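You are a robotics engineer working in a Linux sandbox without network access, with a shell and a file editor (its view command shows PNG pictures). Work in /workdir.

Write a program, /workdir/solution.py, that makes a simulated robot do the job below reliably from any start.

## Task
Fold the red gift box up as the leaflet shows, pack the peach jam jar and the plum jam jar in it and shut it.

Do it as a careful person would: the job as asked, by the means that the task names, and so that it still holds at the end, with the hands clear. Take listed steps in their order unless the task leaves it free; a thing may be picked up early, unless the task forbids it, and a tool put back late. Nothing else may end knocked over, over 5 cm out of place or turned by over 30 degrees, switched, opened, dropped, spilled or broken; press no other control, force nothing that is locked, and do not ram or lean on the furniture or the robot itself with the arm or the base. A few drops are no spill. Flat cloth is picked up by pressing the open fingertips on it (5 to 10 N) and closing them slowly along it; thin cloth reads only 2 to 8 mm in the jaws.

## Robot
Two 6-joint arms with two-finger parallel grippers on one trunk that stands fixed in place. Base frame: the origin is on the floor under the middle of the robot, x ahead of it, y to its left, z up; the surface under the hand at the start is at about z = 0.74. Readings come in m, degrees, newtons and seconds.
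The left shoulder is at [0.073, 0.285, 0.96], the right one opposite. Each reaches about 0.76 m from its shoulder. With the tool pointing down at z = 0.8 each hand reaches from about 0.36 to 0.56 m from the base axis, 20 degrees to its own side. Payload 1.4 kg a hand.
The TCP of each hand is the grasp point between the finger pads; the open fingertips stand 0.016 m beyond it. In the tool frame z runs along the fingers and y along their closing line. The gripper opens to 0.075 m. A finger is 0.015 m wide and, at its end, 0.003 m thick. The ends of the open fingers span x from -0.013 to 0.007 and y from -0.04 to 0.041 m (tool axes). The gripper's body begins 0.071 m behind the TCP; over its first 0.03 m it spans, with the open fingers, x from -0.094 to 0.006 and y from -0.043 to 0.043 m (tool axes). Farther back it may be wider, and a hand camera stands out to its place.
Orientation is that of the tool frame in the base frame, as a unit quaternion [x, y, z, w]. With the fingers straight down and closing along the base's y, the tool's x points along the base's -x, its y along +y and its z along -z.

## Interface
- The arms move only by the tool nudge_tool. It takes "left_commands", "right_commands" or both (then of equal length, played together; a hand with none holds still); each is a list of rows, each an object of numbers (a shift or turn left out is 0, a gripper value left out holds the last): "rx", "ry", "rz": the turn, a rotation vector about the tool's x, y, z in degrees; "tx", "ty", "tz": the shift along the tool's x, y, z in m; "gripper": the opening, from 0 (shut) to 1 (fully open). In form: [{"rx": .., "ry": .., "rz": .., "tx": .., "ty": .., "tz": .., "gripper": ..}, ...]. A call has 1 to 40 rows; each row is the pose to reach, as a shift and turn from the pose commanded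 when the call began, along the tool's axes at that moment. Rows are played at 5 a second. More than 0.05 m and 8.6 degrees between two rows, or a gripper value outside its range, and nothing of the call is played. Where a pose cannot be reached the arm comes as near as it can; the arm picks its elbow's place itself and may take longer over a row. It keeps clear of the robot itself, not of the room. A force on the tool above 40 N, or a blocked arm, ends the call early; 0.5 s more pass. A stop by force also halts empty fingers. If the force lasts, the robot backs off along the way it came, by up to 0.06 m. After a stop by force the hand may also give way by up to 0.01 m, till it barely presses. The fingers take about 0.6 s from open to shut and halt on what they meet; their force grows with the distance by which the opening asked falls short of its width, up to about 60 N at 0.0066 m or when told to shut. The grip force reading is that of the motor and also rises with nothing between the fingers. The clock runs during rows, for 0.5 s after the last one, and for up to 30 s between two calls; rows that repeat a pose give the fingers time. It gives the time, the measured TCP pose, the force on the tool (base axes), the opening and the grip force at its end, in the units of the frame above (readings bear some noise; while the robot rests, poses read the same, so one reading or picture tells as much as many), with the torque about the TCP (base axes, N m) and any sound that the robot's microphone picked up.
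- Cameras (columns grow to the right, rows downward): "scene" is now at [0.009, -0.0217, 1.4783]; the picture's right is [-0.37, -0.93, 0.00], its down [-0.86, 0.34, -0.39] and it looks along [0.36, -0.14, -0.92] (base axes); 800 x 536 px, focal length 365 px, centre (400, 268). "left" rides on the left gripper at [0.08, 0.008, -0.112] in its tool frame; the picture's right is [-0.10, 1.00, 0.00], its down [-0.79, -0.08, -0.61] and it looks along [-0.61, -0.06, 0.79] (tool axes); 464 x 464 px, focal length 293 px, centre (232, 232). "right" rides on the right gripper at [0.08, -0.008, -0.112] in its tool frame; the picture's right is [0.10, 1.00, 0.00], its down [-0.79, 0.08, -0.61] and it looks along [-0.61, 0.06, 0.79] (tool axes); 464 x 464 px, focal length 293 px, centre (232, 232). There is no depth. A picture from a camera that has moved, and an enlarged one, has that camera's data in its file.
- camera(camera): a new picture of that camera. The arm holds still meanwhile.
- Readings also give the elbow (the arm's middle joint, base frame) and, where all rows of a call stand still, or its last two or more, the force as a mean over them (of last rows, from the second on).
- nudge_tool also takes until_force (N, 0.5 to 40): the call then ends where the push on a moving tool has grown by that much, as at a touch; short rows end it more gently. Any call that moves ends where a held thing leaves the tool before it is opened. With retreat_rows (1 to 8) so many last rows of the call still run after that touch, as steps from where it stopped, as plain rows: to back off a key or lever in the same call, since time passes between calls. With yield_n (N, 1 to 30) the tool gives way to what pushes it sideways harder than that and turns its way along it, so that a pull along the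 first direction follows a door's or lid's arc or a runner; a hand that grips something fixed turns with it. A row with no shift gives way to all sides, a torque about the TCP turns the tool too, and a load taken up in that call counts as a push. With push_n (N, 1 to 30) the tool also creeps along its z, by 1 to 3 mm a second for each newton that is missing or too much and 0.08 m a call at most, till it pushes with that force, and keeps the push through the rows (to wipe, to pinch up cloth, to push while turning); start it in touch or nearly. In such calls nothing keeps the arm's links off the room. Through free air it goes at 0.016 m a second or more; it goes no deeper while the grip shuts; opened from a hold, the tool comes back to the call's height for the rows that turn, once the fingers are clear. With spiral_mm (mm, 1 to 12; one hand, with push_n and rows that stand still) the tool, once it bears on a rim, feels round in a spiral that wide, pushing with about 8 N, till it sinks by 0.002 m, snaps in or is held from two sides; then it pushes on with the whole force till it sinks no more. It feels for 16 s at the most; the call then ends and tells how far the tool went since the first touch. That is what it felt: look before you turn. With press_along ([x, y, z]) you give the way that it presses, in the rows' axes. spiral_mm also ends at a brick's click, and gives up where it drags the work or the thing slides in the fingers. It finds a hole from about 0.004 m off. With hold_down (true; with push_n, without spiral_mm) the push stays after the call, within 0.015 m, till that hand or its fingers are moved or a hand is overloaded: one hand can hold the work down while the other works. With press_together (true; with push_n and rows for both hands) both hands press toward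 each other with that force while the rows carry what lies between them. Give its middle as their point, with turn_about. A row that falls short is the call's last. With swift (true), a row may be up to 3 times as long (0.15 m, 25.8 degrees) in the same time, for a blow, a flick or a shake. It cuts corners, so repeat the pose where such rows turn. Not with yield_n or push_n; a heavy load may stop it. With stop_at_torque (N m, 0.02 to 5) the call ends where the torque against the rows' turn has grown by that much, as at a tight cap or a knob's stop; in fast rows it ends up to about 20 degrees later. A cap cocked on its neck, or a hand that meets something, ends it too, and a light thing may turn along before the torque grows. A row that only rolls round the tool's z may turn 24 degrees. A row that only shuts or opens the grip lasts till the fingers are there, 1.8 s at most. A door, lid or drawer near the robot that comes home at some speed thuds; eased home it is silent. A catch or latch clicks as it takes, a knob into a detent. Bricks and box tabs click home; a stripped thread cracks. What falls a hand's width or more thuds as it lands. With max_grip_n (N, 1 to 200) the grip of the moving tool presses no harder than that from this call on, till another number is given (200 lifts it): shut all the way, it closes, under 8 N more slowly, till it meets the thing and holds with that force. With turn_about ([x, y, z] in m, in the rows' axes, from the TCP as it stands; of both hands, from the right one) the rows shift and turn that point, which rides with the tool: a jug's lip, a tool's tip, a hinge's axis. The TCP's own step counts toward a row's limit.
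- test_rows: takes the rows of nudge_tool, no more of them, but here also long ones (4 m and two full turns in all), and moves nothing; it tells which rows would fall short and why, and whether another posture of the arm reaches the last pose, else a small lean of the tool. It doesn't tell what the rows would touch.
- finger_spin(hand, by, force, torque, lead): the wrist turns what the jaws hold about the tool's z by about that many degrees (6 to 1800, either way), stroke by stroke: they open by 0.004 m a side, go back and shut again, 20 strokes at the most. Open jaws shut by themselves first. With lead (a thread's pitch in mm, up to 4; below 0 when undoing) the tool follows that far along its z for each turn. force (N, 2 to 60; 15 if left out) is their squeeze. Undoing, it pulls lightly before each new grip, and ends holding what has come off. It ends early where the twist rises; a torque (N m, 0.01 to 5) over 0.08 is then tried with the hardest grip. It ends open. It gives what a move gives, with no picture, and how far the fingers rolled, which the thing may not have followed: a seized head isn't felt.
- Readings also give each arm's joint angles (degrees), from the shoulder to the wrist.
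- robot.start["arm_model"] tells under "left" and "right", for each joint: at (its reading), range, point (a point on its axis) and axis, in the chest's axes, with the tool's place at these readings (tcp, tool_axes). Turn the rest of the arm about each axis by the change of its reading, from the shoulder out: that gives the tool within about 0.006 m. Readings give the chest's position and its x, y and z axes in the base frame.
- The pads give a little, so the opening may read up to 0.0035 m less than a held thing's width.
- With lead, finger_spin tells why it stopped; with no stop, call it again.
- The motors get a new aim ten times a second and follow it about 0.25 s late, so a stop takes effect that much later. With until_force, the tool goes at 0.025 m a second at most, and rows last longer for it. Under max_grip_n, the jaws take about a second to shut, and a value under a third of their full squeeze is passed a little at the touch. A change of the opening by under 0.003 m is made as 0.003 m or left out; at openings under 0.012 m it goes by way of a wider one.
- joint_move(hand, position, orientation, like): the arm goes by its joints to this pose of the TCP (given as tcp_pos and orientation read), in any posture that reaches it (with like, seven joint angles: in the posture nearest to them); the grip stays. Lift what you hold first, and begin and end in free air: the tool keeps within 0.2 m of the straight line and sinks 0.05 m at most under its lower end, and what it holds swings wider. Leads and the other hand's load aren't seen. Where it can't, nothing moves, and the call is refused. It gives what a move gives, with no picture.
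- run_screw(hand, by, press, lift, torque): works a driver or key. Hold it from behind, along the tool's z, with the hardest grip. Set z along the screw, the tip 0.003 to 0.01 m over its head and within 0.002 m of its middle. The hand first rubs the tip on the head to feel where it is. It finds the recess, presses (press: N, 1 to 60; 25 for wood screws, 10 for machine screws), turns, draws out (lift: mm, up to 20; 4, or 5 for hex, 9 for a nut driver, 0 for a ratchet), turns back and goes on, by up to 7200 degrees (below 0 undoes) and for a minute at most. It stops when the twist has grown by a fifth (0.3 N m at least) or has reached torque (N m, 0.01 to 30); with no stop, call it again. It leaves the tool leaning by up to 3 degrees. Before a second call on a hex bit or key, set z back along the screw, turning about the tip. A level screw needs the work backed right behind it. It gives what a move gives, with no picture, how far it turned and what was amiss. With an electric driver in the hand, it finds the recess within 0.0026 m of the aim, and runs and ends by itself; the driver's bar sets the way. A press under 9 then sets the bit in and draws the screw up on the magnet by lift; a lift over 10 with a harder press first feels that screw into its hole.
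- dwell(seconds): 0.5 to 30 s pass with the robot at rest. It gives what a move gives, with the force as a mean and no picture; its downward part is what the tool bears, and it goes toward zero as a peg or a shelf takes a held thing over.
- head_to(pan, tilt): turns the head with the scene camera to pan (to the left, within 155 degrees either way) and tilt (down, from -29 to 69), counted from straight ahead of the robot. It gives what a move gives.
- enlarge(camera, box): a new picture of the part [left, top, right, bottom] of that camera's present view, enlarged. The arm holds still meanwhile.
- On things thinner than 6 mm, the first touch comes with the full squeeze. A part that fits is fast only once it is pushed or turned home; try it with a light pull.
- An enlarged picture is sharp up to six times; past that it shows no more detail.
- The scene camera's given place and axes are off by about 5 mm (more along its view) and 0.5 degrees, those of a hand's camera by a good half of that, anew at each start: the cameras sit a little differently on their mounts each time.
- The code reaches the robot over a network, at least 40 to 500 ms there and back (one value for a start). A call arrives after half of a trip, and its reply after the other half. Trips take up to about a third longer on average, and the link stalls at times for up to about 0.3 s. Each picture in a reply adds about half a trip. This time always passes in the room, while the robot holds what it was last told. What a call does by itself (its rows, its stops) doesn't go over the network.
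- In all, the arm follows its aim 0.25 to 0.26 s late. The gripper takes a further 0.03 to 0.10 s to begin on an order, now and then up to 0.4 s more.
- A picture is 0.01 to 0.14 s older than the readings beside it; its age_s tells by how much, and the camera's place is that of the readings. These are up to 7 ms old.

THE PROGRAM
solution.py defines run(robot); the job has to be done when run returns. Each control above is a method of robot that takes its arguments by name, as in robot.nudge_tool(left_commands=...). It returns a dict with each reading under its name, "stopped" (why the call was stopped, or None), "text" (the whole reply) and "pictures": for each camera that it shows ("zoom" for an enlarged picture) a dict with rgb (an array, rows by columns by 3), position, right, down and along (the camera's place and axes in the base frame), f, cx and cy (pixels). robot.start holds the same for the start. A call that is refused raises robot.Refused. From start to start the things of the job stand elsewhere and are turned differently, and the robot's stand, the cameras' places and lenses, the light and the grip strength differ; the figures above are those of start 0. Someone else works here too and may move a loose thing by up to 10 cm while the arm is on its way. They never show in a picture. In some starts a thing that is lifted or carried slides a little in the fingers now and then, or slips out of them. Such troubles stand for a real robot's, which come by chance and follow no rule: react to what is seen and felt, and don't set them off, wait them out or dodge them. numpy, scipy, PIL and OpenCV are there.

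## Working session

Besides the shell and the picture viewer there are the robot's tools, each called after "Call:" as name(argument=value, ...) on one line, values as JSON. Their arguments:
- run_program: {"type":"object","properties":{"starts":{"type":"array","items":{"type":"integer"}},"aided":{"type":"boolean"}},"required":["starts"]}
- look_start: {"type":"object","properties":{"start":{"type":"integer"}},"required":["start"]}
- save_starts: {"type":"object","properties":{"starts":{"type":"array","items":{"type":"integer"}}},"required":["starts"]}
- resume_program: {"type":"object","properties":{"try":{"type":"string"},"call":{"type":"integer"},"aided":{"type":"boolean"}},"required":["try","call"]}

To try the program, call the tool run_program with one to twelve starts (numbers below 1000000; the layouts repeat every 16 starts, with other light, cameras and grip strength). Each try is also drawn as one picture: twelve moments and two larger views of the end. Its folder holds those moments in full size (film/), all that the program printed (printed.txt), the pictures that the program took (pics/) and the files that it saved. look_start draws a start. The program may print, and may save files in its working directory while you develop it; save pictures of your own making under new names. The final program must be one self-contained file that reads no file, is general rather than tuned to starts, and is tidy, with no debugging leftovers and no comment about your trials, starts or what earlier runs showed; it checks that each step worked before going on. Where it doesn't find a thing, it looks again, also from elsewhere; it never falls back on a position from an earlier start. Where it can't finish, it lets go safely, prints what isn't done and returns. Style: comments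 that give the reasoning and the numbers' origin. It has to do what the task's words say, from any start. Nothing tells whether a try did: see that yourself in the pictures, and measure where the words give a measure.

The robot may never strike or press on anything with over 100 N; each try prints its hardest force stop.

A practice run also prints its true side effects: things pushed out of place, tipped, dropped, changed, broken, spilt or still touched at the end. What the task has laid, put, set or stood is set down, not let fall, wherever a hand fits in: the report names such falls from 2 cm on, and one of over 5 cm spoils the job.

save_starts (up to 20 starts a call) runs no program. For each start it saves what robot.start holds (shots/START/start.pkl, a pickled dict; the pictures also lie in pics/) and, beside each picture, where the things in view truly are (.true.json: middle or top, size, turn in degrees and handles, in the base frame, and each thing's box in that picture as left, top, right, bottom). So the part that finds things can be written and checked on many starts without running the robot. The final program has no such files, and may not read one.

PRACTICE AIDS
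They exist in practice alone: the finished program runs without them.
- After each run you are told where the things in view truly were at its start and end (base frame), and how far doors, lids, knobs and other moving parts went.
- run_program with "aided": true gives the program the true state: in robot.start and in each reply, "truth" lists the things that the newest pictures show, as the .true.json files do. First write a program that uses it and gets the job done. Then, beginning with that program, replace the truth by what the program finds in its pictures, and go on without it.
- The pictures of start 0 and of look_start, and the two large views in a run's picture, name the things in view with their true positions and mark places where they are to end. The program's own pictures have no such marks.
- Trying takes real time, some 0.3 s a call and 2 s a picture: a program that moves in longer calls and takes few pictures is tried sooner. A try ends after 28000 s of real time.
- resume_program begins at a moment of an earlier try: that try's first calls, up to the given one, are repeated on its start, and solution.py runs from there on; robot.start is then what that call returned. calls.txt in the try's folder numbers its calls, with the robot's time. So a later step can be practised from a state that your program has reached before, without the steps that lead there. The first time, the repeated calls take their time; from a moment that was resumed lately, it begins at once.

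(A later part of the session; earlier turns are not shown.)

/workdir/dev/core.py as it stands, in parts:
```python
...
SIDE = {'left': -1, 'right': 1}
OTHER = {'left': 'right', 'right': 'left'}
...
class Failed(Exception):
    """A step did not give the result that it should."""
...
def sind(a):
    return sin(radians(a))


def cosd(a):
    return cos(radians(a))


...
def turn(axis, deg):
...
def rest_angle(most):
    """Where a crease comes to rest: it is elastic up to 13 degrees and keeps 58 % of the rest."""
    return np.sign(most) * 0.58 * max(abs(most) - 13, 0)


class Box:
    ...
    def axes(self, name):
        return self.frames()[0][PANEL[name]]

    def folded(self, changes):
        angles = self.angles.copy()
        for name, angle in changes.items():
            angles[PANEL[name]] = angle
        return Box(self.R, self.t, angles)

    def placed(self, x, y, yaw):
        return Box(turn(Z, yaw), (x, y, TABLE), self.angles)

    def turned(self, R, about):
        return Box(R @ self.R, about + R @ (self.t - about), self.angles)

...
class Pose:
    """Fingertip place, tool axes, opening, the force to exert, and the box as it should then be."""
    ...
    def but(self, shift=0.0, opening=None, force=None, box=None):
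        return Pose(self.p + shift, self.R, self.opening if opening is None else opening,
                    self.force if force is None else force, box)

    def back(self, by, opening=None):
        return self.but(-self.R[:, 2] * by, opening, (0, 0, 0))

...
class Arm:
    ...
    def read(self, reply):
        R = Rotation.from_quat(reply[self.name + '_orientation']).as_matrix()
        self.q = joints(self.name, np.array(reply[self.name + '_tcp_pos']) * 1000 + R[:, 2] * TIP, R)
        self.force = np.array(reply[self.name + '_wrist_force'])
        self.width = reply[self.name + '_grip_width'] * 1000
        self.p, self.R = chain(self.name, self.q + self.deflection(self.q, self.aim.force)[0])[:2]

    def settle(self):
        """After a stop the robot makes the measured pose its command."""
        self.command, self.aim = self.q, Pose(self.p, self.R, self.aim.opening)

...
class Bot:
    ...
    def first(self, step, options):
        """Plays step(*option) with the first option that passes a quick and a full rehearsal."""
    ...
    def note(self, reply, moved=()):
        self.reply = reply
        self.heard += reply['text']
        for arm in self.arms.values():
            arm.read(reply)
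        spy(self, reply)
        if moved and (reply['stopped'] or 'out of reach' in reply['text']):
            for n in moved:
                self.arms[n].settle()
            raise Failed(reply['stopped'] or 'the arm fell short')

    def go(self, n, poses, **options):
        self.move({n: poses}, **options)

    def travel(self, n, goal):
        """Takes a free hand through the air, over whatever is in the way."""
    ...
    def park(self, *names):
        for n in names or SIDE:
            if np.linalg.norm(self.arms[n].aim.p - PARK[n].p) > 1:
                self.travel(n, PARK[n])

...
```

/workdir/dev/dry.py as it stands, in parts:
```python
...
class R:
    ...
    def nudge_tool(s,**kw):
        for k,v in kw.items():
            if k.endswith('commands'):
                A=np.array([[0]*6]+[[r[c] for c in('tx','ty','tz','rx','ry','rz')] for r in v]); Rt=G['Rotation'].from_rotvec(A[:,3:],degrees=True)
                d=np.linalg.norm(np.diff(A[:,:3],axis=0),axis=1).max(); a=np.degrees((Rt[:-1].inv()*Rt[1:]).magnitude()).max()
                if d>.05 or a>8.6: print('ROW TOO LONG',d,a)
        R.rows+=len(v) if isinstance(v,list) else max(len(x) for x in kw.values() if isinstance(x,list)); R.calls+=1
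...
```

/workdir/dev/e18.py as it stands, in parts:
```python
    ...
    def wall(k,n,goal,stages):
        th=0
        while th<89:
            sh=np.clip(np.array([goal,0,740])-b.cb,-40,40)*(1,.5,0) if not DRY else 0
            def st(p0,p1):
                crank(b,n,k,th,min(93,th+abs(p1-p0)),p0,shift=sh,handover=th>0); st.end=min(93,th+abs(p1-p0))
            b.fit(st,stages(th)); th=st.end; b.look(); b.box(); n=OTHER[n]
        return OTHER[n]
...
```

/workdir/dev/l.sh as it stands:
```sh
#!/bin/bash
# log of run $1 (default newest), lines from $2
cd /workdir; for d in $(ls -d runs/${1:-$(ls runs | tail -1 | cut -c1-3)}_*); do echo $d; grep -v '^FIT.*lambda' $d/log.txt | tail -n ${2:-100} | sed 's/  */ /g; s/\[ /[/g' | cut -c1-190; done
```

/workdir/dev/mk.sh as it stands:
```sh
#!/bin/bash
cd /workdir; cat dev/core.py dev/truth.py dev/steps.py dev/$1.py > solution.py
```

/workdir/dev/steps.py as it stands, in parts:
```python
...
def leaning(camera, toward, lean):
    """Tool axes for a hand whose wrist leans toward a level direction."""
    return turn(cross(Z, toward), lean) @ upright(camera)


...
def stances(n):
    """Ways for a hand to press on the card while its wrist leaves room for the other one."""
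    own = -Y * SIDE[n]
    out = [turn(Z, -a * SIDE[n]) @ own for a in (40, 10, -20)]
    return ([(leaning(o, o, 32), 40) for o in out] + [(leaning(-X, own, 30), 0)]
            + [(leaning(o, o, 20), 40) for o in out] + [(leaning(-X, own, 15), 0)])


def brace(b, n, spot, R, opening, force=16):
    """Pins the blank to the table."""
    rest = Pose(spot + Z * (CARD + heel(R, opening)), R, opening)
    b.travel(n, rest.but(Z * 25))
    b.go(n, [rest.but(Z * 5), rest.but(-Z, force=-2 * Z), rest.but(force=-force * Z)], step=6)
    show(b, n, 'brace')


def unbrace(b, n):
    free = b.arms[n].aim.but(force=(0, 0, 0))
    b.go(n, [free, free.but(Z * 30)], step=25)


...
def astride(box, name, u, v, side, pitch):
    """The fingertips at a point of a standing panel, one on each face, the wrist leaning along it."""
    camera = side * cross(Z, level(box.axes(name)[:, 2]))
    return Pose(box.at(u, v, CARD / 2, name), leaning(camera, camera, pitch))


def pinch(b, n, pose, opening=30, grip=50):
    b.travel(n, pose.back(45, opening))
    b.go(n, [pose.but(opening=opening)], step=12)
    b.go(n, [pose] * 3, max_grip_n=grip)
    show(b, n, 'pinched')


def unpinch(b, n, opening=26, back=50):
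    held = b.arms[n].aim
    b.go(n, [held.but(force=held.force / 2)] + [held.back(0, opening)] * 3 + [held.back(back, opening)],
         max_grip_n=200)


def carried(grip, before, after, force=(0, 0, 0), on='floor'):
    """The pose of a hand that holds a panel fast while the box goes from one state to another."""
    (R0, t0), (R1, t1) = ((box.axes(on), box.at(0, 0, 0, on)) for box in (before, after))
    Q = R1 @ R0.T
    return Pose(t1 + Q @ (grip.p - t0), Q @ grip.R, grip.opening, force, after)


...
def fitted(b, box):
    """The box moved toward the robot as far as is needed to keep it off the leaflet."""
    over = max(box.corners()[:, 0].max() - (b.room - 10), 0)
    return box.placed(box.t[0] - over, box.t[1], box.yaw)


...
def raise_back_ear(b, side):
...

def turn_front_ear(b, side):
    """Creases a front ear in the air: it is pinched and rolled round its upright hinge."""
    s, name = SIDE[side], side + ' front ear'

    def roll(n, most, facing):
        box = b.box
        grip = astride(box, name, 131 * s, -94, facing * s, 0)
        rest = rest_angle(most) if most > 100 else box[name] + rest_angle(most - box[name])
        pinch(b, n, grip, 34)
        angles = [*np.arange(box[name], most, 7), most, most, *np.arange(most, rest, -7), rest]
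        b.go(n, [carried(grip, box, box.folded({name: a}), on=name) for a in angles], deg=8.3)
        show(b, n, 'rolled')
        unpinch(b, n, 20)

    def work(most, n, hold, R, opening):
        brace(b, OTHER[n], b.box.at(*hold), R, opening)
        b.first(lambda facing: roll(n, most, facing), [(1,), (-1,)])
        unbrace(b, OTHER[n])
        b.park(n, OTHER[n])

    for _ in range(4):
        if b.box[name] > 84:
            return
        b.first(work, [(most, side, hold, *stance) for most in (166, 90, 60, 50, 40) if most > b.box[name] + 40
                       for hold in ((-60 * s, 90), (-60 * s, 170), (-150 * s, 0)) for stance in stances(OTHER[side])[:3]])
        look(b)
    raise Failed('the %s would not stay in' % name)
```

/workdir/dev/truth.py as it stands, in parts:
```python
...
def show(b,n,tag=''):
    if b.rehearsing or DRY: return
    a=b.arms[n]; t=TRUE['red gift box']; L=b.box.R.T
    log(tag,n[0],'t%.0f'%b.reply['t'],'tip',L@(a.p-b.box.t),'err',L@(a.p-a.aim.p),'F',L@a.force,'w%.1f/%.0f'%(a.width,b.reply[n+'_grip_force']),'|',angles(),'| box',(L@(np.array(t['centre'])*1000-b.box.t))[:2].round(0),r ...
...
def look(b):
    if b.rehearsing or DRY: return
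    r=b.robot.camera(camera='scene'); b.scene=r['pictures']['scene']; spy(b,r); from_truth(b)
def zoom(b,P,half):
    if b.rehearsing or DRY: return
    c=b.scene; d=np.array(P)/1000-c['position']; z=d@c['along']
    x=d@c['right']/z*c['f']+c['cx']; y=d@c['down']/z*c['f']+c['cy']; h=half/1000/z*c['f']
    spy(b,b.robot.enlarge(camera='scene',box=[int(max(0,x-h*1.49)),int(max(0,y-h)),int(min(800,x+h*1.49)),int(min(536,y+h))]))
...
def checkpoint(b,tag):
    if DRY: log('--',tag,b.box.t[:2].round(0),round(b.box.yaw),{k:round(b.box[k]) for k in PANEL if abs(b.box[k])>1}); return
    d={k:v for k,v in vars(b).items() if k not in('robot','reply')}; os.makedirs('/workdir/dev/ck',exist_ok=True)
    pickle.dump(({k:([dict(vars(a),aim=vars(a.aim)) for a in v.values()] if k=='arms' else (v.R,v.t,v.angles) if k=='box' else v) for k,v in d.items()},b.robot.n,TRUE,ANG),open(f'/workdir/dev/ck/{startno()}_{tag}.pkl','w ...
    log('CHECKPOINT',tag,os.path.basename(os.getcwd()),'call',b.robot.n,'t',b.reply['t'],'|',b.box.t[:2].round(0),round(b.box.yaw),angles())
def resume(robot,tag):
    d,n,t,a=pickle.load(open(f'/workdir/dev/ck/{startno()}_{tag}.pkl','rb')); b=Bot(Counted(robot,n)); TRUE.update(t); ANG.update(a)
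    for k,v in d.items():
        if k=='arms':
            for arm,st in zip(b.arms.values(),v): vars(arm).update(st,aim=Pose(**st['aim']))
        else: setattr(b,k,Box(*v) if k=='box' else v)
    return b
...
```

Call:
resume_program(try="046_start2", call=61, aided=true)

```text
start 2: the program ran to its end; ended at 228 s after 20 calls; force stops 1, the hardest at 40 N; side effects: none; picture: runs/047_start2/film.png
truly, at the start (base frame, m): red gift box middle [0.408, -0.059, 0.741], turned -94.0 degrees; peach jam jar middle [0.488, 0.273, 0.761], turned -65.0 degrees; red gift box inside top [0.412, -0.059, 0.743], turned -94.0 degrees; plum jam jar middle [0.243, -0.339, 0.761], turned -74.0 degrees; red gift box right front ear middle [0.312, -0.168, 0.741], turned to -0.0 degrees (shut 90.0, open 0.0); red gift box right wall top middle [0.397, -0.223, 0.741], turned to 0.0 degrees (shut 90.0, open 0.0); red gift box right inner wall middle [0.395, -0.26, 0.741], turned to 0.0 degrees (shut 90.0, open 0.0); red gift box right outer wall middle [0.4, -0.186, 0.741], turned to -0.0 degrees (shut 90.0, open 0.0); red gift box right back ear middle [0.489, -0.179, 0.741], turned to 0.0 degrees (shut 90.0, open 0.0); red gift box front wall middle [0.318, -0.053, 0.741], turned to 0.0 degrees (shut 90.0, open 0.0); red gift box back wall middle [0.498, -0.064, 0.741], turned to -0.0 degrees (shut 90.0, open 0.0); red gift box right lid wing middle [0.58, -0.177, 0.741], turned to 0.0 degrees (shut 90.0, open 0.0); red gift box left front ear middle [0.326, 0.062, 0.741], turned to -0.0 degrees (shut 90.0, open 0.0); red gift box lid middle [0.587, -0.07, 0.741], turned to -0.0 degrees (shut 90.0, open 0.0); red gift box left outer wall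 middle [0.416, 0.069, 0.741], turned to -0.0 degrees (shut 90.0, open 0.0); red gift box left back ear middle [0.504, 0.051, 0.741], turned to 0.0 degrees (shut 90.0, open 0.0)
truly, at the end (base frame, m): red gift box middle [0.384, 0.0, 0.742], turned -90.0 degrees; peach jam jar middle [0.328, 0.447, 0.761], turned -65.0 degrees; red gift box inside top [0.388, 0.0, 0.743], turned -90.0 degrees; plum jam jar middle [0.334, -0.448, 0.761], turned -75.0 degrees; red gift box left front ear middle [0.349, 0.092, 0.776], turned to 83.2 degrees (shut 90.0, open 0.0); red gift box right back ear middle [0.474, -0.115, 0.742], turned to 1.4 degrees (shut 90.0, open 0.0); red gift box back wall middle [0.475, 0.0, 0.742], turned to -0.0 degrees (shut 90.0, open 0.0); red gift box left outer wall middle [0.383, 0.127, 0.742], turned to 0.3 degrees (shut 90.0, open 0.0); red gift box right lid wing middle [0.564, -0.106, 0.742], turned to 1.4 degrees (shut 90.0, open 0.0); red gift box left wall top middle [0.383, 0.165, 0.742], turned to 0.0 degrees (shut 90.0, open 0.0); red gift box front wall middle [0.325, -0.001, 0.775], turned to 84.9 degrees (shut 90.0, open 0.0); red gift box lid middle [0.564, 0.001, 0.742], turned to 0.0 degrees (shut 90.0, open 0.0); red gift box left back ear middle [0.473, 0.09, 0.767], turned to 90.8 degrees (shut 90.0, open 0.0); red gift box right outer wall middle [0.385, -0.128, 0.742], turned to 0.5 degrees (shut 90.0, open 0.0); red gift box left inner wall middle [0.383, 0.201, 0.742], turned to 0.0 degrees (shut 90.0, open 0.0); red gift box right wall top middle [0.385, -0.165, 0.742], turned to 0.0 degrees (shut 90.0, open 0.0)
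truly, parts that move: red gift box right front ear turns from 90 (shut) to 0 (open) degrees: -0 at the start, -68.1 to 0.1 on the way, -35.6 at the end; red gift box right wall top turns from 90 (shut) to 0 (open) degrees: 0 at the start, 0 to 0 on the way, 0 at the end; red gift box right inner wall turns from 90 (shut) to 0 (open) degrees: 0 at the start, 0 to 0 on the way, 0 at the end; red gift box right outer wall turns from 90 (shut) to 0 (open) degrees: -0 at the start, -0 to 1.2 on the way, 0.5 at the end; red gift box right back ear turns from 90 (shut) to 0 (open) degrees: 0 at the start, 0 to 1.7 on the way, 1.4 at the end; red gift box front wall turns from 90 (shut) to 0 (open) degrees: 0 at the start, 0 to 159.1 on the way, 84.9 at the end; red gift box back wall turns from 90 (shut) to 0 (open) degrees: -0 at the start, -0.3 to 0.5 on the way, -0 at the end; red gift box right lid wing turns from 90 (shut) to 0 (open) degrees: 0 at the start, 0 to 1.4 on the way, 1.4 at the end
```

```bash
cd /workdir && dev/l.sh
```

```text
runs/047_start2
FIT turn_front_ear.work [60, 'left', [60, 90], [0.34, 0.41, -0.85], 40] 
brace r t178 tip [58.9 90.6 7.2] err [-1.1 0.6 1.3] F [-0.3 0.3 16.9] w40.1/0 | front=84 LBE=91 RFE=-36 | box [0. 0.] 0 0
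pinched l t185 tip [-123.1 -82.3 37.2] err [0.3 1.2 0.5] F [1.8 0.5 -0.1] w2.0/56 | front=88 LBE=91 LFE=-36 | box [-0. 1.] 0 0
rolled l t190 tip [-129. -49.8 40. ] err [1. 1.2 0.4] F [-0. 2. -0.2] w2.0/56 | front=88 LBE=91 LFE=12 | box [1. 0.] 1 0
FIT turn_front_ear.work [166, 'left', [60, 90], [-0.18, 0.5, -0.85], 40] 
brace r t212 tip [63.1 92.5 6. ] err [3.1 2.5 0.1] F [-0.1 1. 16.1] w40.1/0 | front=85 LBE=91 RFE=-36 | box [0. 0.] 0 0
pinched l t219 tip [-129.5 -49.7 41. ] err [0.6 1.7 1.4] F [-0.9 0.4 0.5] w2.0/56 | front=89 LBE=91 LFE=11 | box [0. 0.] 0 1
rolled l t227 tip [-87.6 -20.4 46.7] err [3.3 -1.2 4.1] F [-2.2 0.3 1.4] w2.4/56 | front=86 LBE=91 LFE=90 RBE=2 | box [1. -1.] 0 1
 TEXT ['stopped in row 2 (right hand): the force on the tool passed its limit at 40 N (the readings are from after the stop); the commanded pose is now the measured one']
ERROR Failed('stopped in row 2 (right hand): the force on the tool passed its limit at 40 N (the readings are from after the stop); the commanded pose is now the measured one') [('run', 552)
```

View /workdir/runs/047_start2/film.png

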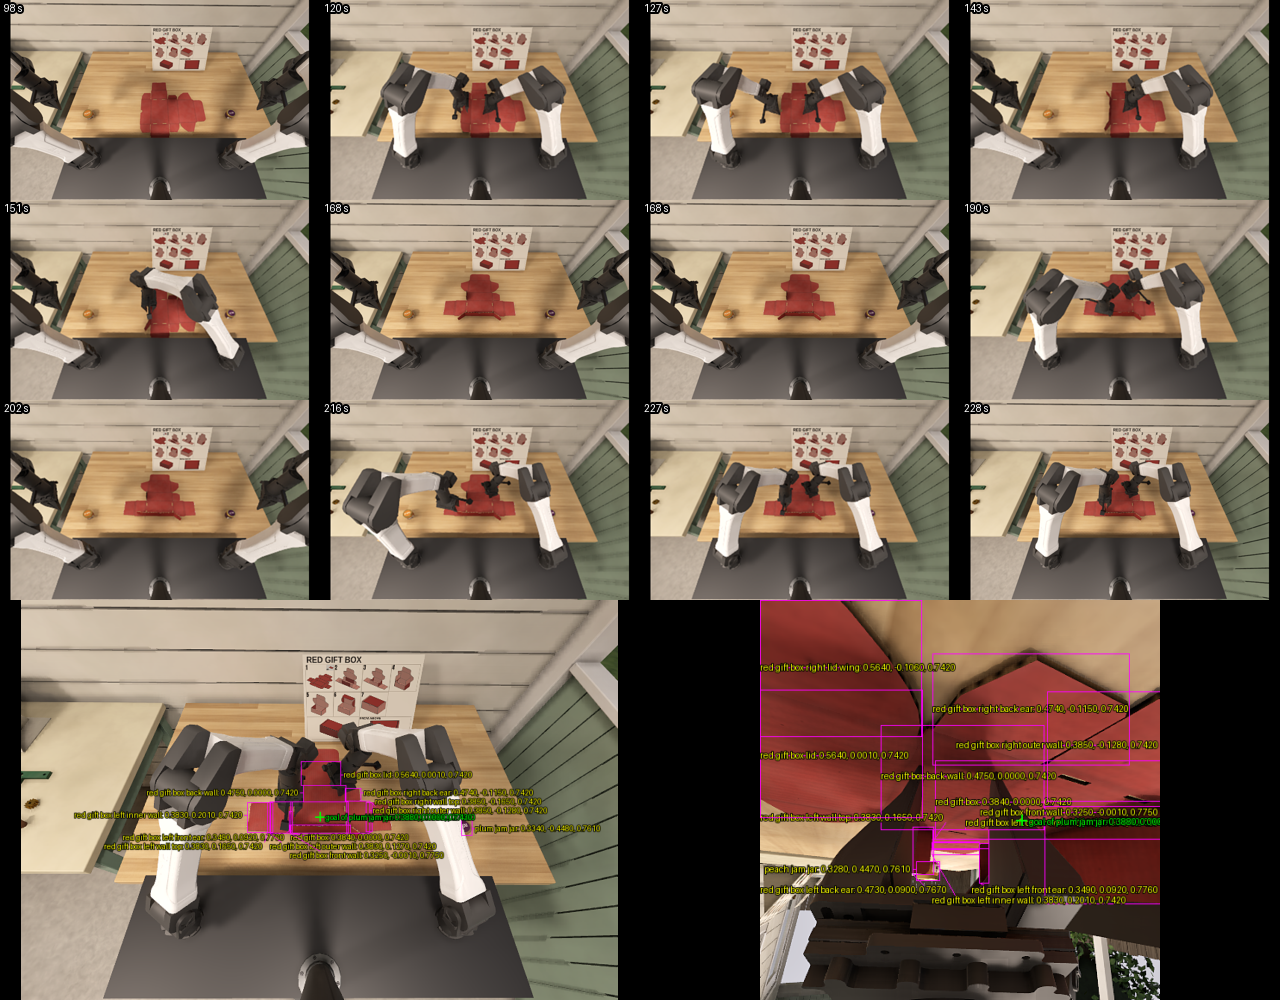

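```bash
cd /workdir && tail -8 runs/047_start2/calls.txt; cat runs/047_start2/printed.txt | tail; grep ERROR runs/047_start2/log.txt | cut -c150-; ls runs/047_start2/film; python3 - <<'E'
from PIL import Image
import glob
f=sorted(glob.glob('/workdir/runs/047_start2/film/*'))
im=[Image.open(x) for x in f[-4:]]; print(f[-4:],[i.size for i in im])
M=Image.new('RGB',(1400,560))
for k,i in enumerate([Image.open(f[10]),Image.open(f[11])]):
    w,h=i.size; M.paste(i.crop((int(w*.35),int(h*.22),int(w*.75),int(h*.68))).resize((700,560),Image.LANCZOS),(700*k,0))
M.save('/workdir/pics/m.png')
E
```

```text
74 207.3 s nudge_tool
75 211.7 s nudge_tool
76 215.8 s nudge_tool
77 217.2 s nudge_tool
78 219.2 s nudge_tool
79 227.2 s nudge_tool
80 228.2 s nudge_tool
81 228.2 s camera
e is now the measured one') [('run', 552), ('main', 865), ('turn_front_ear', 857), ('work', 850), ('<lambda>', 850), ('roll', 846), ('unpinch', 705), ('go', 454), ('move', 439), ('note', 451)]
00_98s.png
01_120s.png
02_127s.png
03_143s.png
04_151s.png
05_168s.png
06_168s.png
07_190s.png
08_202s.png
09_216s.png
10_227s.png
11_228s.png
['/workdir/runs/047_start2/film/08_202s.png', '/workdir/runs/047_start2/film/09_216s.png', '/workdir/runs/047_start2/film/10_227s.png', '/workdir/runs/047_start2/film/11_228s.png'] [(640, 400), (640, 400), (640, 400), (640, 400)]
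```

View /workdir/pics/m.png

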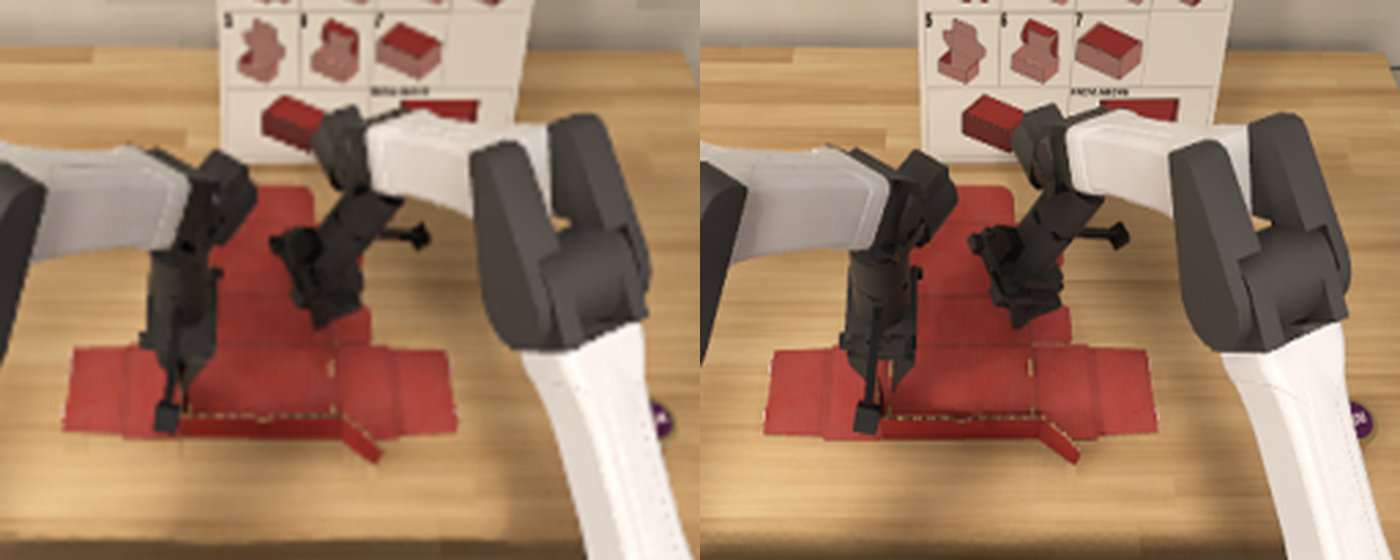

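```bash
cd /workdir && cat > solution.py <<'E'
def run(robot):
    f=open('log.txt','w')
    def p(tag,r): print(tag,r['t'],r.get('stopped'),*[(k,r[k]) for k in r if k.startswith(('right_','left_wrist','left_tcp'))],file=f)
    p('start',robot.start)
    for i in range(2): p('dwell',robot.dwell(seconds=1))
    p('still',robot.nudge_tool(left_commands=[{}]*3))
    p('open',robot.nudge_tool(left_commands=[{'gripper':.27}]*3,max_grip_n=200))
    p('dwell',robot.dwell(seconds=1))
E
```

```text
(no output)
```

Call:
resume_program(try="047_start2", call=79, aided=true)

```text
start 2: the program ran to its end; ended at 234 s after 5 calls; force stops 1, the hardest at 40 N; side effects: none; picture: runs/048_start2/film.png
truly, at the start (base frame, m): red gift box middle [0.408, -0.059, 0.741], turned -94.0 degrees; peach jam jar middle [0.488, 0.273, 0.761], turned -65.0 degrees; red gift box inside top [0.412, -0.059, 0.743], turned -94.0 degrees; plum jam jar middle [0.243, -0.339, 0.761], turned -74.0 degrees; red gift box right front ear middle [0.312, -0.168, 0.741], turned to -0.0 degrees (shut 90.0, open 0.0); red gift box right wall top middle [0.397, -0.223, 0.741], turned to 0.0 degrees (shut 90.0, open 0.0); red gift box right inner wall middle [0.395, -0.26, 0.741], turned to 0.0 degrees (shut 90.0, open 0.0); red gift box right outer wall middle [0.4, -0.186, 0.741], turned to -0.0 degrees (shut 90.0, open 0.0); red gift box right back ear middle [0.489, -0.179, 0.741], turned to 0.0 degrees (shut 90.0, open 0.0); red gift box front wall middle [0.318, -0.053, 0.741], turned to 0.0 degrees (shut 90.0, open 0.0); red gift box back wall middle [0.498, -0.064, 0.741], turned to -0.0 degrees (shut 90.0, open 0.0); red gift box right lid wing middle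 [0.58, -0.177, 0.741], turned to 0.0 degrees (shut 90.0, open 0.0); red gift box left front ear middle [0.326, 0.062, 0.741], turned to -0.0 degrees (shut 90.0, open 0.0); red gift box lid middle [0.587, -0.07, 0.741], turned to -0.0 degrees (shut 90.0, open 0.0); red gift box left outer wall middle [0.416, 0.069, 0.741], turned to -0.0 degrees (shut 90.0, open 0.0); red gift box left back ear middle [0.504, 0.051, 0.741], turned to 0.0 degrees (shut 90.0, open 0.0)
truly, at the end (base frame, m): red gift box middle [0.384, 0.0, 0.742], turned -90.0 degrees; peach jam jar middle [0.328, 0.447, 0.761], turned -65.0 degrees; red gift box inside top [0.388, 0.0, 0.743], turned -90.0 degrees; plum jam jar middle [0.334, -0.448, 0.761], turned -75.0 degrees; red gift box left front ear middle [0.349, 0.092, 0.776], turned to 83.2 degrees (shut 90.0, open 0.0); red gift box right back ear middle [0.474, -0.115, 0.742], turned to 1.4 degrees (shut 90.0, open 0.0); red gift box back wall middle [0.475, 0.0, 0.741], turned to -0.0 degrees (shut 90.0, open 0.0); red gift box left outer wall middle [0.383, 0.127, 0.742], turned to 0.3 degrees (shut 90.0, open 0.0); red gift box right lid wing middle [0.564, -0.106, 0.742], turned to 1.4 degrees (shut 90.0, open 0.0); red gift box left wall top middle [0.383, 0.165, 0.742], turned to 0.0 degrees (shut 90.0, open 0.0); red gift box front wall middle [0.325, -0.001, 0.775], turned to 84.9 degrees (shut 90.0, open 0.0); red gift box lid middle [0.564, 0.001, 0.742], turned to 0.0 degrees (shut 90.0, open 0.0); red gift box left back ear middle [0.473, 0.09, 0.767], turned to 90.8 degrees (shut 90.0, open 0.0); red gift box right outer wall middle [0.385, -0.128, 0.742], turned to 0.5 degrees (shut 90.0, open 0.0); red gift box left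 inner wall middle [0.382, 0.201, 0.742], turned to 0.0 degrees (shut 90.0, open 0.0); red gift box right wall top middle [0.385, -0.165, 0.742], turned to 0.0 degrees (shut 90.0, open 0.0)
truly, parts that move: red gift box right front ear turns from 90 (shut) to 0 (open) degrees: -0 at the start, -35.6 to -0 on the way, -35.5 at the end; red gift box right wall top turns from 90 (shut) to 0 (open) degrees: 0 at the start, 0 to 0 on the way, 0 at the end; red gift box right inner wall turns from 90 (shut) to 0 (open) degrees: 0 at the start, 0 to 0 on the way, 0 at the end; red gift box right outer wall turns from 90 (shut) to 0 (open) degrees: -0 at the start, -0 to 1.2 on the way, 0.5 at the end; red gift box right back ear turns from 90 (shut) to 0 (open) degrees: 0 at the start, 0 to 1.7 on the way, 1.4 at the end; red gift box front wall turns from 90 (shut) to 0 (open) degrees: 0 at the start, 0 to 89 on the way, 84.9 at the end; red gift box back wall turns from 90 (shut) to 0 (open) degrees: -0 at the start, -0.1 to 0.5 on the way, -0 at the end; red gift box right lid wing turns from 90 (shut) to 0 (open) degrees: 0 at the start, 0 to 1.4 on the way, 1.4 at the end
```

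```bash
cd /workdir && sed "s/right_/R/g; s/left_/L/g; s/[(),']//g" runs/048_start2/log.txt
```

```text
start 227.2 None Ltcp_pos [0.3633 0.0859 0.8038] Lwrist_force [-0.5 2.0 2.7] Lwrist_torque [-0.67 0.06 -0.13] Rtcp_pos [0.4814 -0.0651 0.7577] Rorientation [0.806 -0.529 -0.21 -0.162] Rwrist_force [0.1 -0.1 15.0] Rwrist_torque [0.05 0.02 0.11] Rgrip_width 0.0401 Rgrip_force 0.0 Rjoint angles [23.6 56.9 0.0 71.9 48.5 59.4 -89.2] Relbow [0.281 -0.2041 1.104]
dwell 228.7 None Ltcp_pos [0.3633 0.0859 0.8038] Lwrist_force [0.4 1.7 1.8] Lwrist_torque [-0.64 0.06 -0.15] Rtcp_pos [0.4814 -0.0651 0.7577] Rorientation [0.806 -0.529 -0.21 -0.162] Rwrist_force [0.4 -1.3 15.8] Rmean force [-0.04 -0.24 15.7] Rwrist_torque [0.0 0.02 0.12] Rgrip_width 0.0401 Rgrip_force 0.1 Rjoint angles [23.6 56.9 0.0 71.9 48.5 59.4 -89.2] Relbow [0.281 -0.2041 1.104]
dwell 230.3 None Ltcp_pos [0.3633 0.0859 0.8038] Lwrist_force [1.2 0.5 0.7] Lwrist_torque [-0.66 0.05 -0.14] Rtcp_pos [0.4814 -0.0651 0.7577] Rorientation [0.806 -0.529 -0.21 -0.162] Rwrist_force [0.0 -0.2 16.9] Rmean force [0.15 -0.47 16.11] Rwrist_torque [0.06 0.01 0.11] Rgrip_width 0.0401 Rgrip_force 0.0 Rjoint angles [23.6 56.9 0.0 71.9 48.5 59.4 -89.2] Relbow [0.281 -0.2041 1.104]
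still 231.4 None Ltcp_pos [0.3632 0.0859 0.8038] Lwrist_force [-0.1 0.4 1.8] Lwrist_torque [-0.68 0.07 -0.15] Rtcp_pos [0.4814 -0.0651 0.7577] Rorientation [0.806 -0.529 -0.21 -0.162] Rwrist_force [0.3 -0.2 15.5] Rmean force [-0.12 -0.51 16.44] Rwrist_torque [0.04 0.0 0.1] Rgrip_width 0.0401 Rgrip_force 0.1 Rjoint angles [23.6 56.9 0.0 71.9 48.5 59.4 -89.2] Relbow [0.281 -0.2041 1.104]
open 232.3 stopped in row 1 right hand: the force on the tool passed its limit at 40 N the readings are from after the stop; the commanded pose is now the measured one Ltcp_pos [0.3638 0.0876 0.8036] Lwrist_force [-0.3 0.7 -0.9] Lwrist_torque [-0.03 -0.02 0.04] Rtcp_pos [0.4838 -0.0619 0.7627] Rorientation [0.806 -0.525 -0.212 -0.172] Rwrist_force [-0.7 0.0 -0.3] Rmean force [-0.09 -0.91 18.12] Rwrist_torque [0.04 0.01 0.01] Rgrip_width 0.0401 Rgrip_force 0.1 Rjoint angles [23.5 56.6 0.0 71.7 48.3 58.4 -89.3] Relbow [0.2801 -0.204 1.105]
dwell 233.8 None Ltcp_pos [0.3634 0.0869 0.8033] Lwrist_force [-0.7 0.5 0.5] Lwrist_torque [-0.01 -0.01 -0.01] Rtcp_pos [0.4842 -0.0627 0.7622] Rorientation [0.806 -0.526 -0.21 -0.171] Rwrist_force [-0.3 -0.2 0.0] Rmean force [0.3 -0.13 0.42] Rwrist_torque [0.01 0.01 0.01] Rgrip_width 0.0401 Rgrip_force 0.1 Rjoint angles [23.5 56.6 0.0 71.7 48.3 58.8 -89.3] Relbow [0.2801 -0.204 1.105]
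```

```bash
cd /workdir && python3 - <<'E'
s=open('dev/core.py').read()
s=s.replace("""            for n in moved:
                self.arms[n].settle()
""","""            for n in SIDE if reply['stopped'] else moved:
                self.arms[n].settle()
""")
open('dev/core.py','w').write(s)
s=open('dev/steps.py').read()
a=s.index("def turn_front_ear(")
s=s[:a]+'''def turn_front_ear(b, side):
    """Creases a front ear in the air: it is pinched and rolled round its upright hinge."""
    s, name = SIDE[side], side + ' front ear'

    def roll(n, most, facing):
        start = b.box
        box = start.folded({'front': 90})   # the upright fingers draw the wall upright
        grip = astride(box, name, 135 * s, -98, facing * s, 0)
        rest = rest_angle(most) if most > 100 else box[name] + rest_angle(most - box[name])
        pinch(b, n, grip, 34)
        angles = [*np.arange(box[name], most, 7), most, most]
        b.go(n, [carried(grip, box, box.folded({name: a}), on=name) for a in angles], deg=8.3)
        show(b, n, 'rolled')
        b.go(n, [carried(grip, box, box.folded({name: a}), on=name) for a in [*np.arange(most, rest, -7), rest]], deg=8.3)
        unbrace(b, OTHER[n])
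        unpinch(b, n, 20)
        b.box = start.folded({name: rest})
        show(b, n, 'rest')

    def work(most, n, hold, R, opening):
        brace(b, OTHER[n], b.box.at(*hold), R, opening, 12)
        b.first(lambda facing: roll(n, most, facing), [(1,), (-1,)])
        b.park(n, OTHER[n])

    for _ in range(4):
        if b.box[name] > 82:
            return
        b.first(work, [(most, side, hold, *stance) for most in (170, 90, 60, 50, 40) if most > b.box[name] + 40
                       for hold in ((-60 * s, 90), (-60 * s, 170), (-150 * s, 0)) for stance in stances(OTHER[side])[:3]])
        look(b)
    raise Failed('the %s would not stay in' % name)


def raise_back(b, x):
    """Cranks the back wall up by its ears, hand over hand, and keeps hold of it.

    The wall cannot be folded over like the front one, since the lid hangs on it, so it would not
    stay up. A hand turns with its ear, up to a pitch of 50 degrees. The wall is left 2 degrees
    short of upright, so that the wings clear the side walls as these are rolled in.
    """

    def stage(n, pitch, holder):
        box, name = b.box, n + ' back ear'
        grip = astride(box, name, 122 * SIDE[n], 96.5, SIDE[n], pitch)
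        most = min(box['back'] + 50 - pitch, 88)
        pinch(b, n, grip, 28)
        if holder:
            b.go(n, [grip.but(force=-3 * Z)])
            unpinch(b, holder)
            b.park(holder)
        shift = np.clip(x - box.t[0], -60, 60)
        states = [box.placed(box.t[0] + shift * f, box.t[1], box.yaw).folded({'back': box['back'] + (most - box['back']) * f})
                  for f in np.linspace(0, 1, 12)]
        b.go(n, [carried(grip, box, fitted(b, state), -6 * Z, 'back') for state in states])
        show(b, n, 'cranked %.0f' % most)

    n, holder = 'right', None
    while b.box['back'] < 84:
        b.first(stage, [(n, pitch, holder) for pitch in range(int(max(-16, b.box['back'] - 44)), 40, 4)])
        n, holder = OTHER[n], n
        look(b)
    return holder


def roll_side(b, n):
    """Rolls a side wall up and over the ears till its tabs click, and keeps hold of it.

    The other hand holds the box and tips it, so that the fingers get under the flat wall. One
    fingertip then raises the wall and leads the inner wall over the top and down, while the other
    finger keeps the outer wall from springing back. At last the jaws squeeze both together.
    """
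    s, m, box = SIDE[n], OTHER[n], b.box
    out, axis = box.U * s, -box.V * s
    hold = b.arms[m].aim

    def work(pitch, steep):
        def at(u, z, lean, opening, force=(0, 0, 0), angles=None):
            """The pose that has the inner finger's tip at this place."""
            R = turn(axis, -lean) @ leaning(-box.V, -box.V, pitch)
            apart = R[:, 1] * np.sign(R[:, 1] @ out) * (opening / 2 + 1.5)
            state = box.folded(dict(zip((n + ' outer', n + ' top', n + ' inner'), angles))) if angles else None
            return Pose(box.at(u * s, 8, z) + apart, R, opening, force, state)

        def leading(outer, over, lean, opening=None):
            """The inner fingertip on the inner wall, which is turned by over from the outer one."""
            angles = (outer, min(over, 90), max(over - 90, 0))
            state = box.folded(dict(zip((n + ' outer', n + ' top', n + ' inner'), angles)))
            face = state.axes(n + ' inner')[:, 2]
            reach = np.interp(over, (90, 180), (40, 50))
            tip = state.at((168 + reach) * s, 8, 0, n + ' inner') - face * (1.5 + 5.5 * sind(pitch) * abs(face[2]))
            u, _, z = box.R.T @ (tip - box.t) * (s, 1, 1)
            if opening is None:
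                opening = max((96.3 - u) / cosd(lean) - 3, 0)
            force = np.interp(over, (10, 25), (1.2, 3))
            return at(u, z, lean, opening, face * force, angles)

        def wedging(outer):
            """The wall's free edge on the back of the shut fingers, 25 mm from their tips."""
            u = 93.3 + 141 * cosd(outer) - 25 * sind(steep) + 4.5 * cosd(steep)
            z = 141 * sind(outer) - 25 * cosd(steep) - 4.5 * sind(steep)
            return at(u, max(z, 7), steep, 0, -out * 1.0 + Z * 0.6, (outer, 0, 0))

        tipped = box.turned(turn(axis, 5.5), box.at(-93.3 * s, 0))
        b.go(m, [carried(hold, box, tipped, -3 * Z)], deg=2)
        b.travel(n, at(256, 30, steep, 0))
        b.go(n, [at(252, 7, steep, 0), at(220, 7, steep, 0), wedging(12).but(force=(0, 0, 0))], step=8)
        show(b, n, 'under')
        b.go(m, [carried(hold, box, box.folded({n + ' outer': 12}), -8 * Z)], deg=2)
        show(b, n, 'level')
        for part in ([wedging(a) for a in range(14, 90 - steep, 6)],
                     [leading(a, 8, 30, 0) for a in range(95 - steep, 91, 6)],
                     [leading(90, a, 28, np.interp(a, (10, 50), (0, 54))) for a in range(10, 51, 10)],
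                     [leading(90, a, 28, 54) for a in range(60, 91, 10)],
                     [leading(90, a, np.interp(a, (90, 150), (28, 0))) for a in range(95, 131, 7)],
                     [leading(90, a, np.interp(a, (90, 150), (28, 0))) for a in range(137, 173, 7)]):
            b.go(n, part, step=10, max_grip_n=60)
            show(b, n, 'roll %s' % [round(part[-1].box[n + k]) for k in (' outer', ' top', ' inner')])
            zoom(b, box.at(60 * s, 0, 40), 120)
        clamp = at(88.4, 20, 0, 0, angles=(90, 90, 90))
        b.go(n, [clamp] * 5, max_grip_n=60)
        show(b, n, 'clamped')
        zoom(b, box.at(60 * s, 0, 40), 120)

    b.first(work, [(pitch, steep) for pitch in (26, 30, 22, 35) for steep in (40, 32)])
'''
open('dev/steps.py','w').write(s)
E
cat > dev/m2.py <<'E'


def main(robot):
    b = resume(robot,'square'); look(b); b.box=b.box.folded({'front':85})
    for side in SIDE: turn_front_ear(b, side)
    checkpoint(b,'fears')
    for side in SIDE: raise_back_ear(b, side)
    checkpoint(b,'bears')
    m=raise_back(b,380); checkpoint(b,'back')
    roll_side(b,OTHER[m]); checkpoint(b,'side1')
    unpinch(b,m); b.park(m); look(b); checkpoint(b,'side1b')
    roll_side(b,m); checkpoint(b,'side2')
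E
dev/mk.sh m2; export OMP_NUM_THREADS=1; python3 dev/dry.py 2 | grep -v lambda | cut -c1-160
```

```text
Error Unfit('box') ['run', 'main', 'roll_side'] 381
    no {'turn_front_ear.work:joint limit': 24, 'turn_front_ear.work:out of reach': 3}
FIT turn_front_ear.work [50, 'left', [60, 90], [0.34, 0.41, -0.85], 40] 
    no {'turn_front_ear.work:joint limit': 2}
FIT turn_front_ear.work [170, 'left', [60, 90], [-0.18, 0.5, -0.85], 40] 
    no {'turn_front_ear.work:box': 9, 'turn_front_ear.work:joint limit': 10, 'turn_front_ear.work:out of reach': 2}
FIT turn_front_ear.work [60, 'right', [-60, 170], [0.34, -0.41, -0.85], 40] 
    no {'turn_front_ear.work:box': 3}
FIT turn_front_ear.work [170, 'right', [-60, 170], [0.34, -0.41, -0.85], 40] 
-- fears [385.   1.] -91 {'front': 85, 'left front ear': 91, 'left back ear': 93, 'right front ear': 91}
FIT raise_panel.work [[90, 82], [-30, 85], 'right', [0.34, -0.41, -0.85], 40] 
-- bears [385.   1.] -91 {'front': 85, 'left front ear': 91, 'left back ear': 93, 'right front ear': 91, 'right back ear': 93}
    no {'raise_back.stage:out of reach': 4}
FIT raise_back.stage ['right', 0, '.'] 
FIT raise_back.stage ['left', 5, 'right'] 
-- back [380.   1.] -91 {'front': 85, 'back': 88, 'left front ear': 91, 'left back ear': 93, 'right front ear': 91, 'right back ear': 93}
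    no {'roll_side.work:box': 8}

rows 840 calls 68 sim~ 229.2 cpu 5
```

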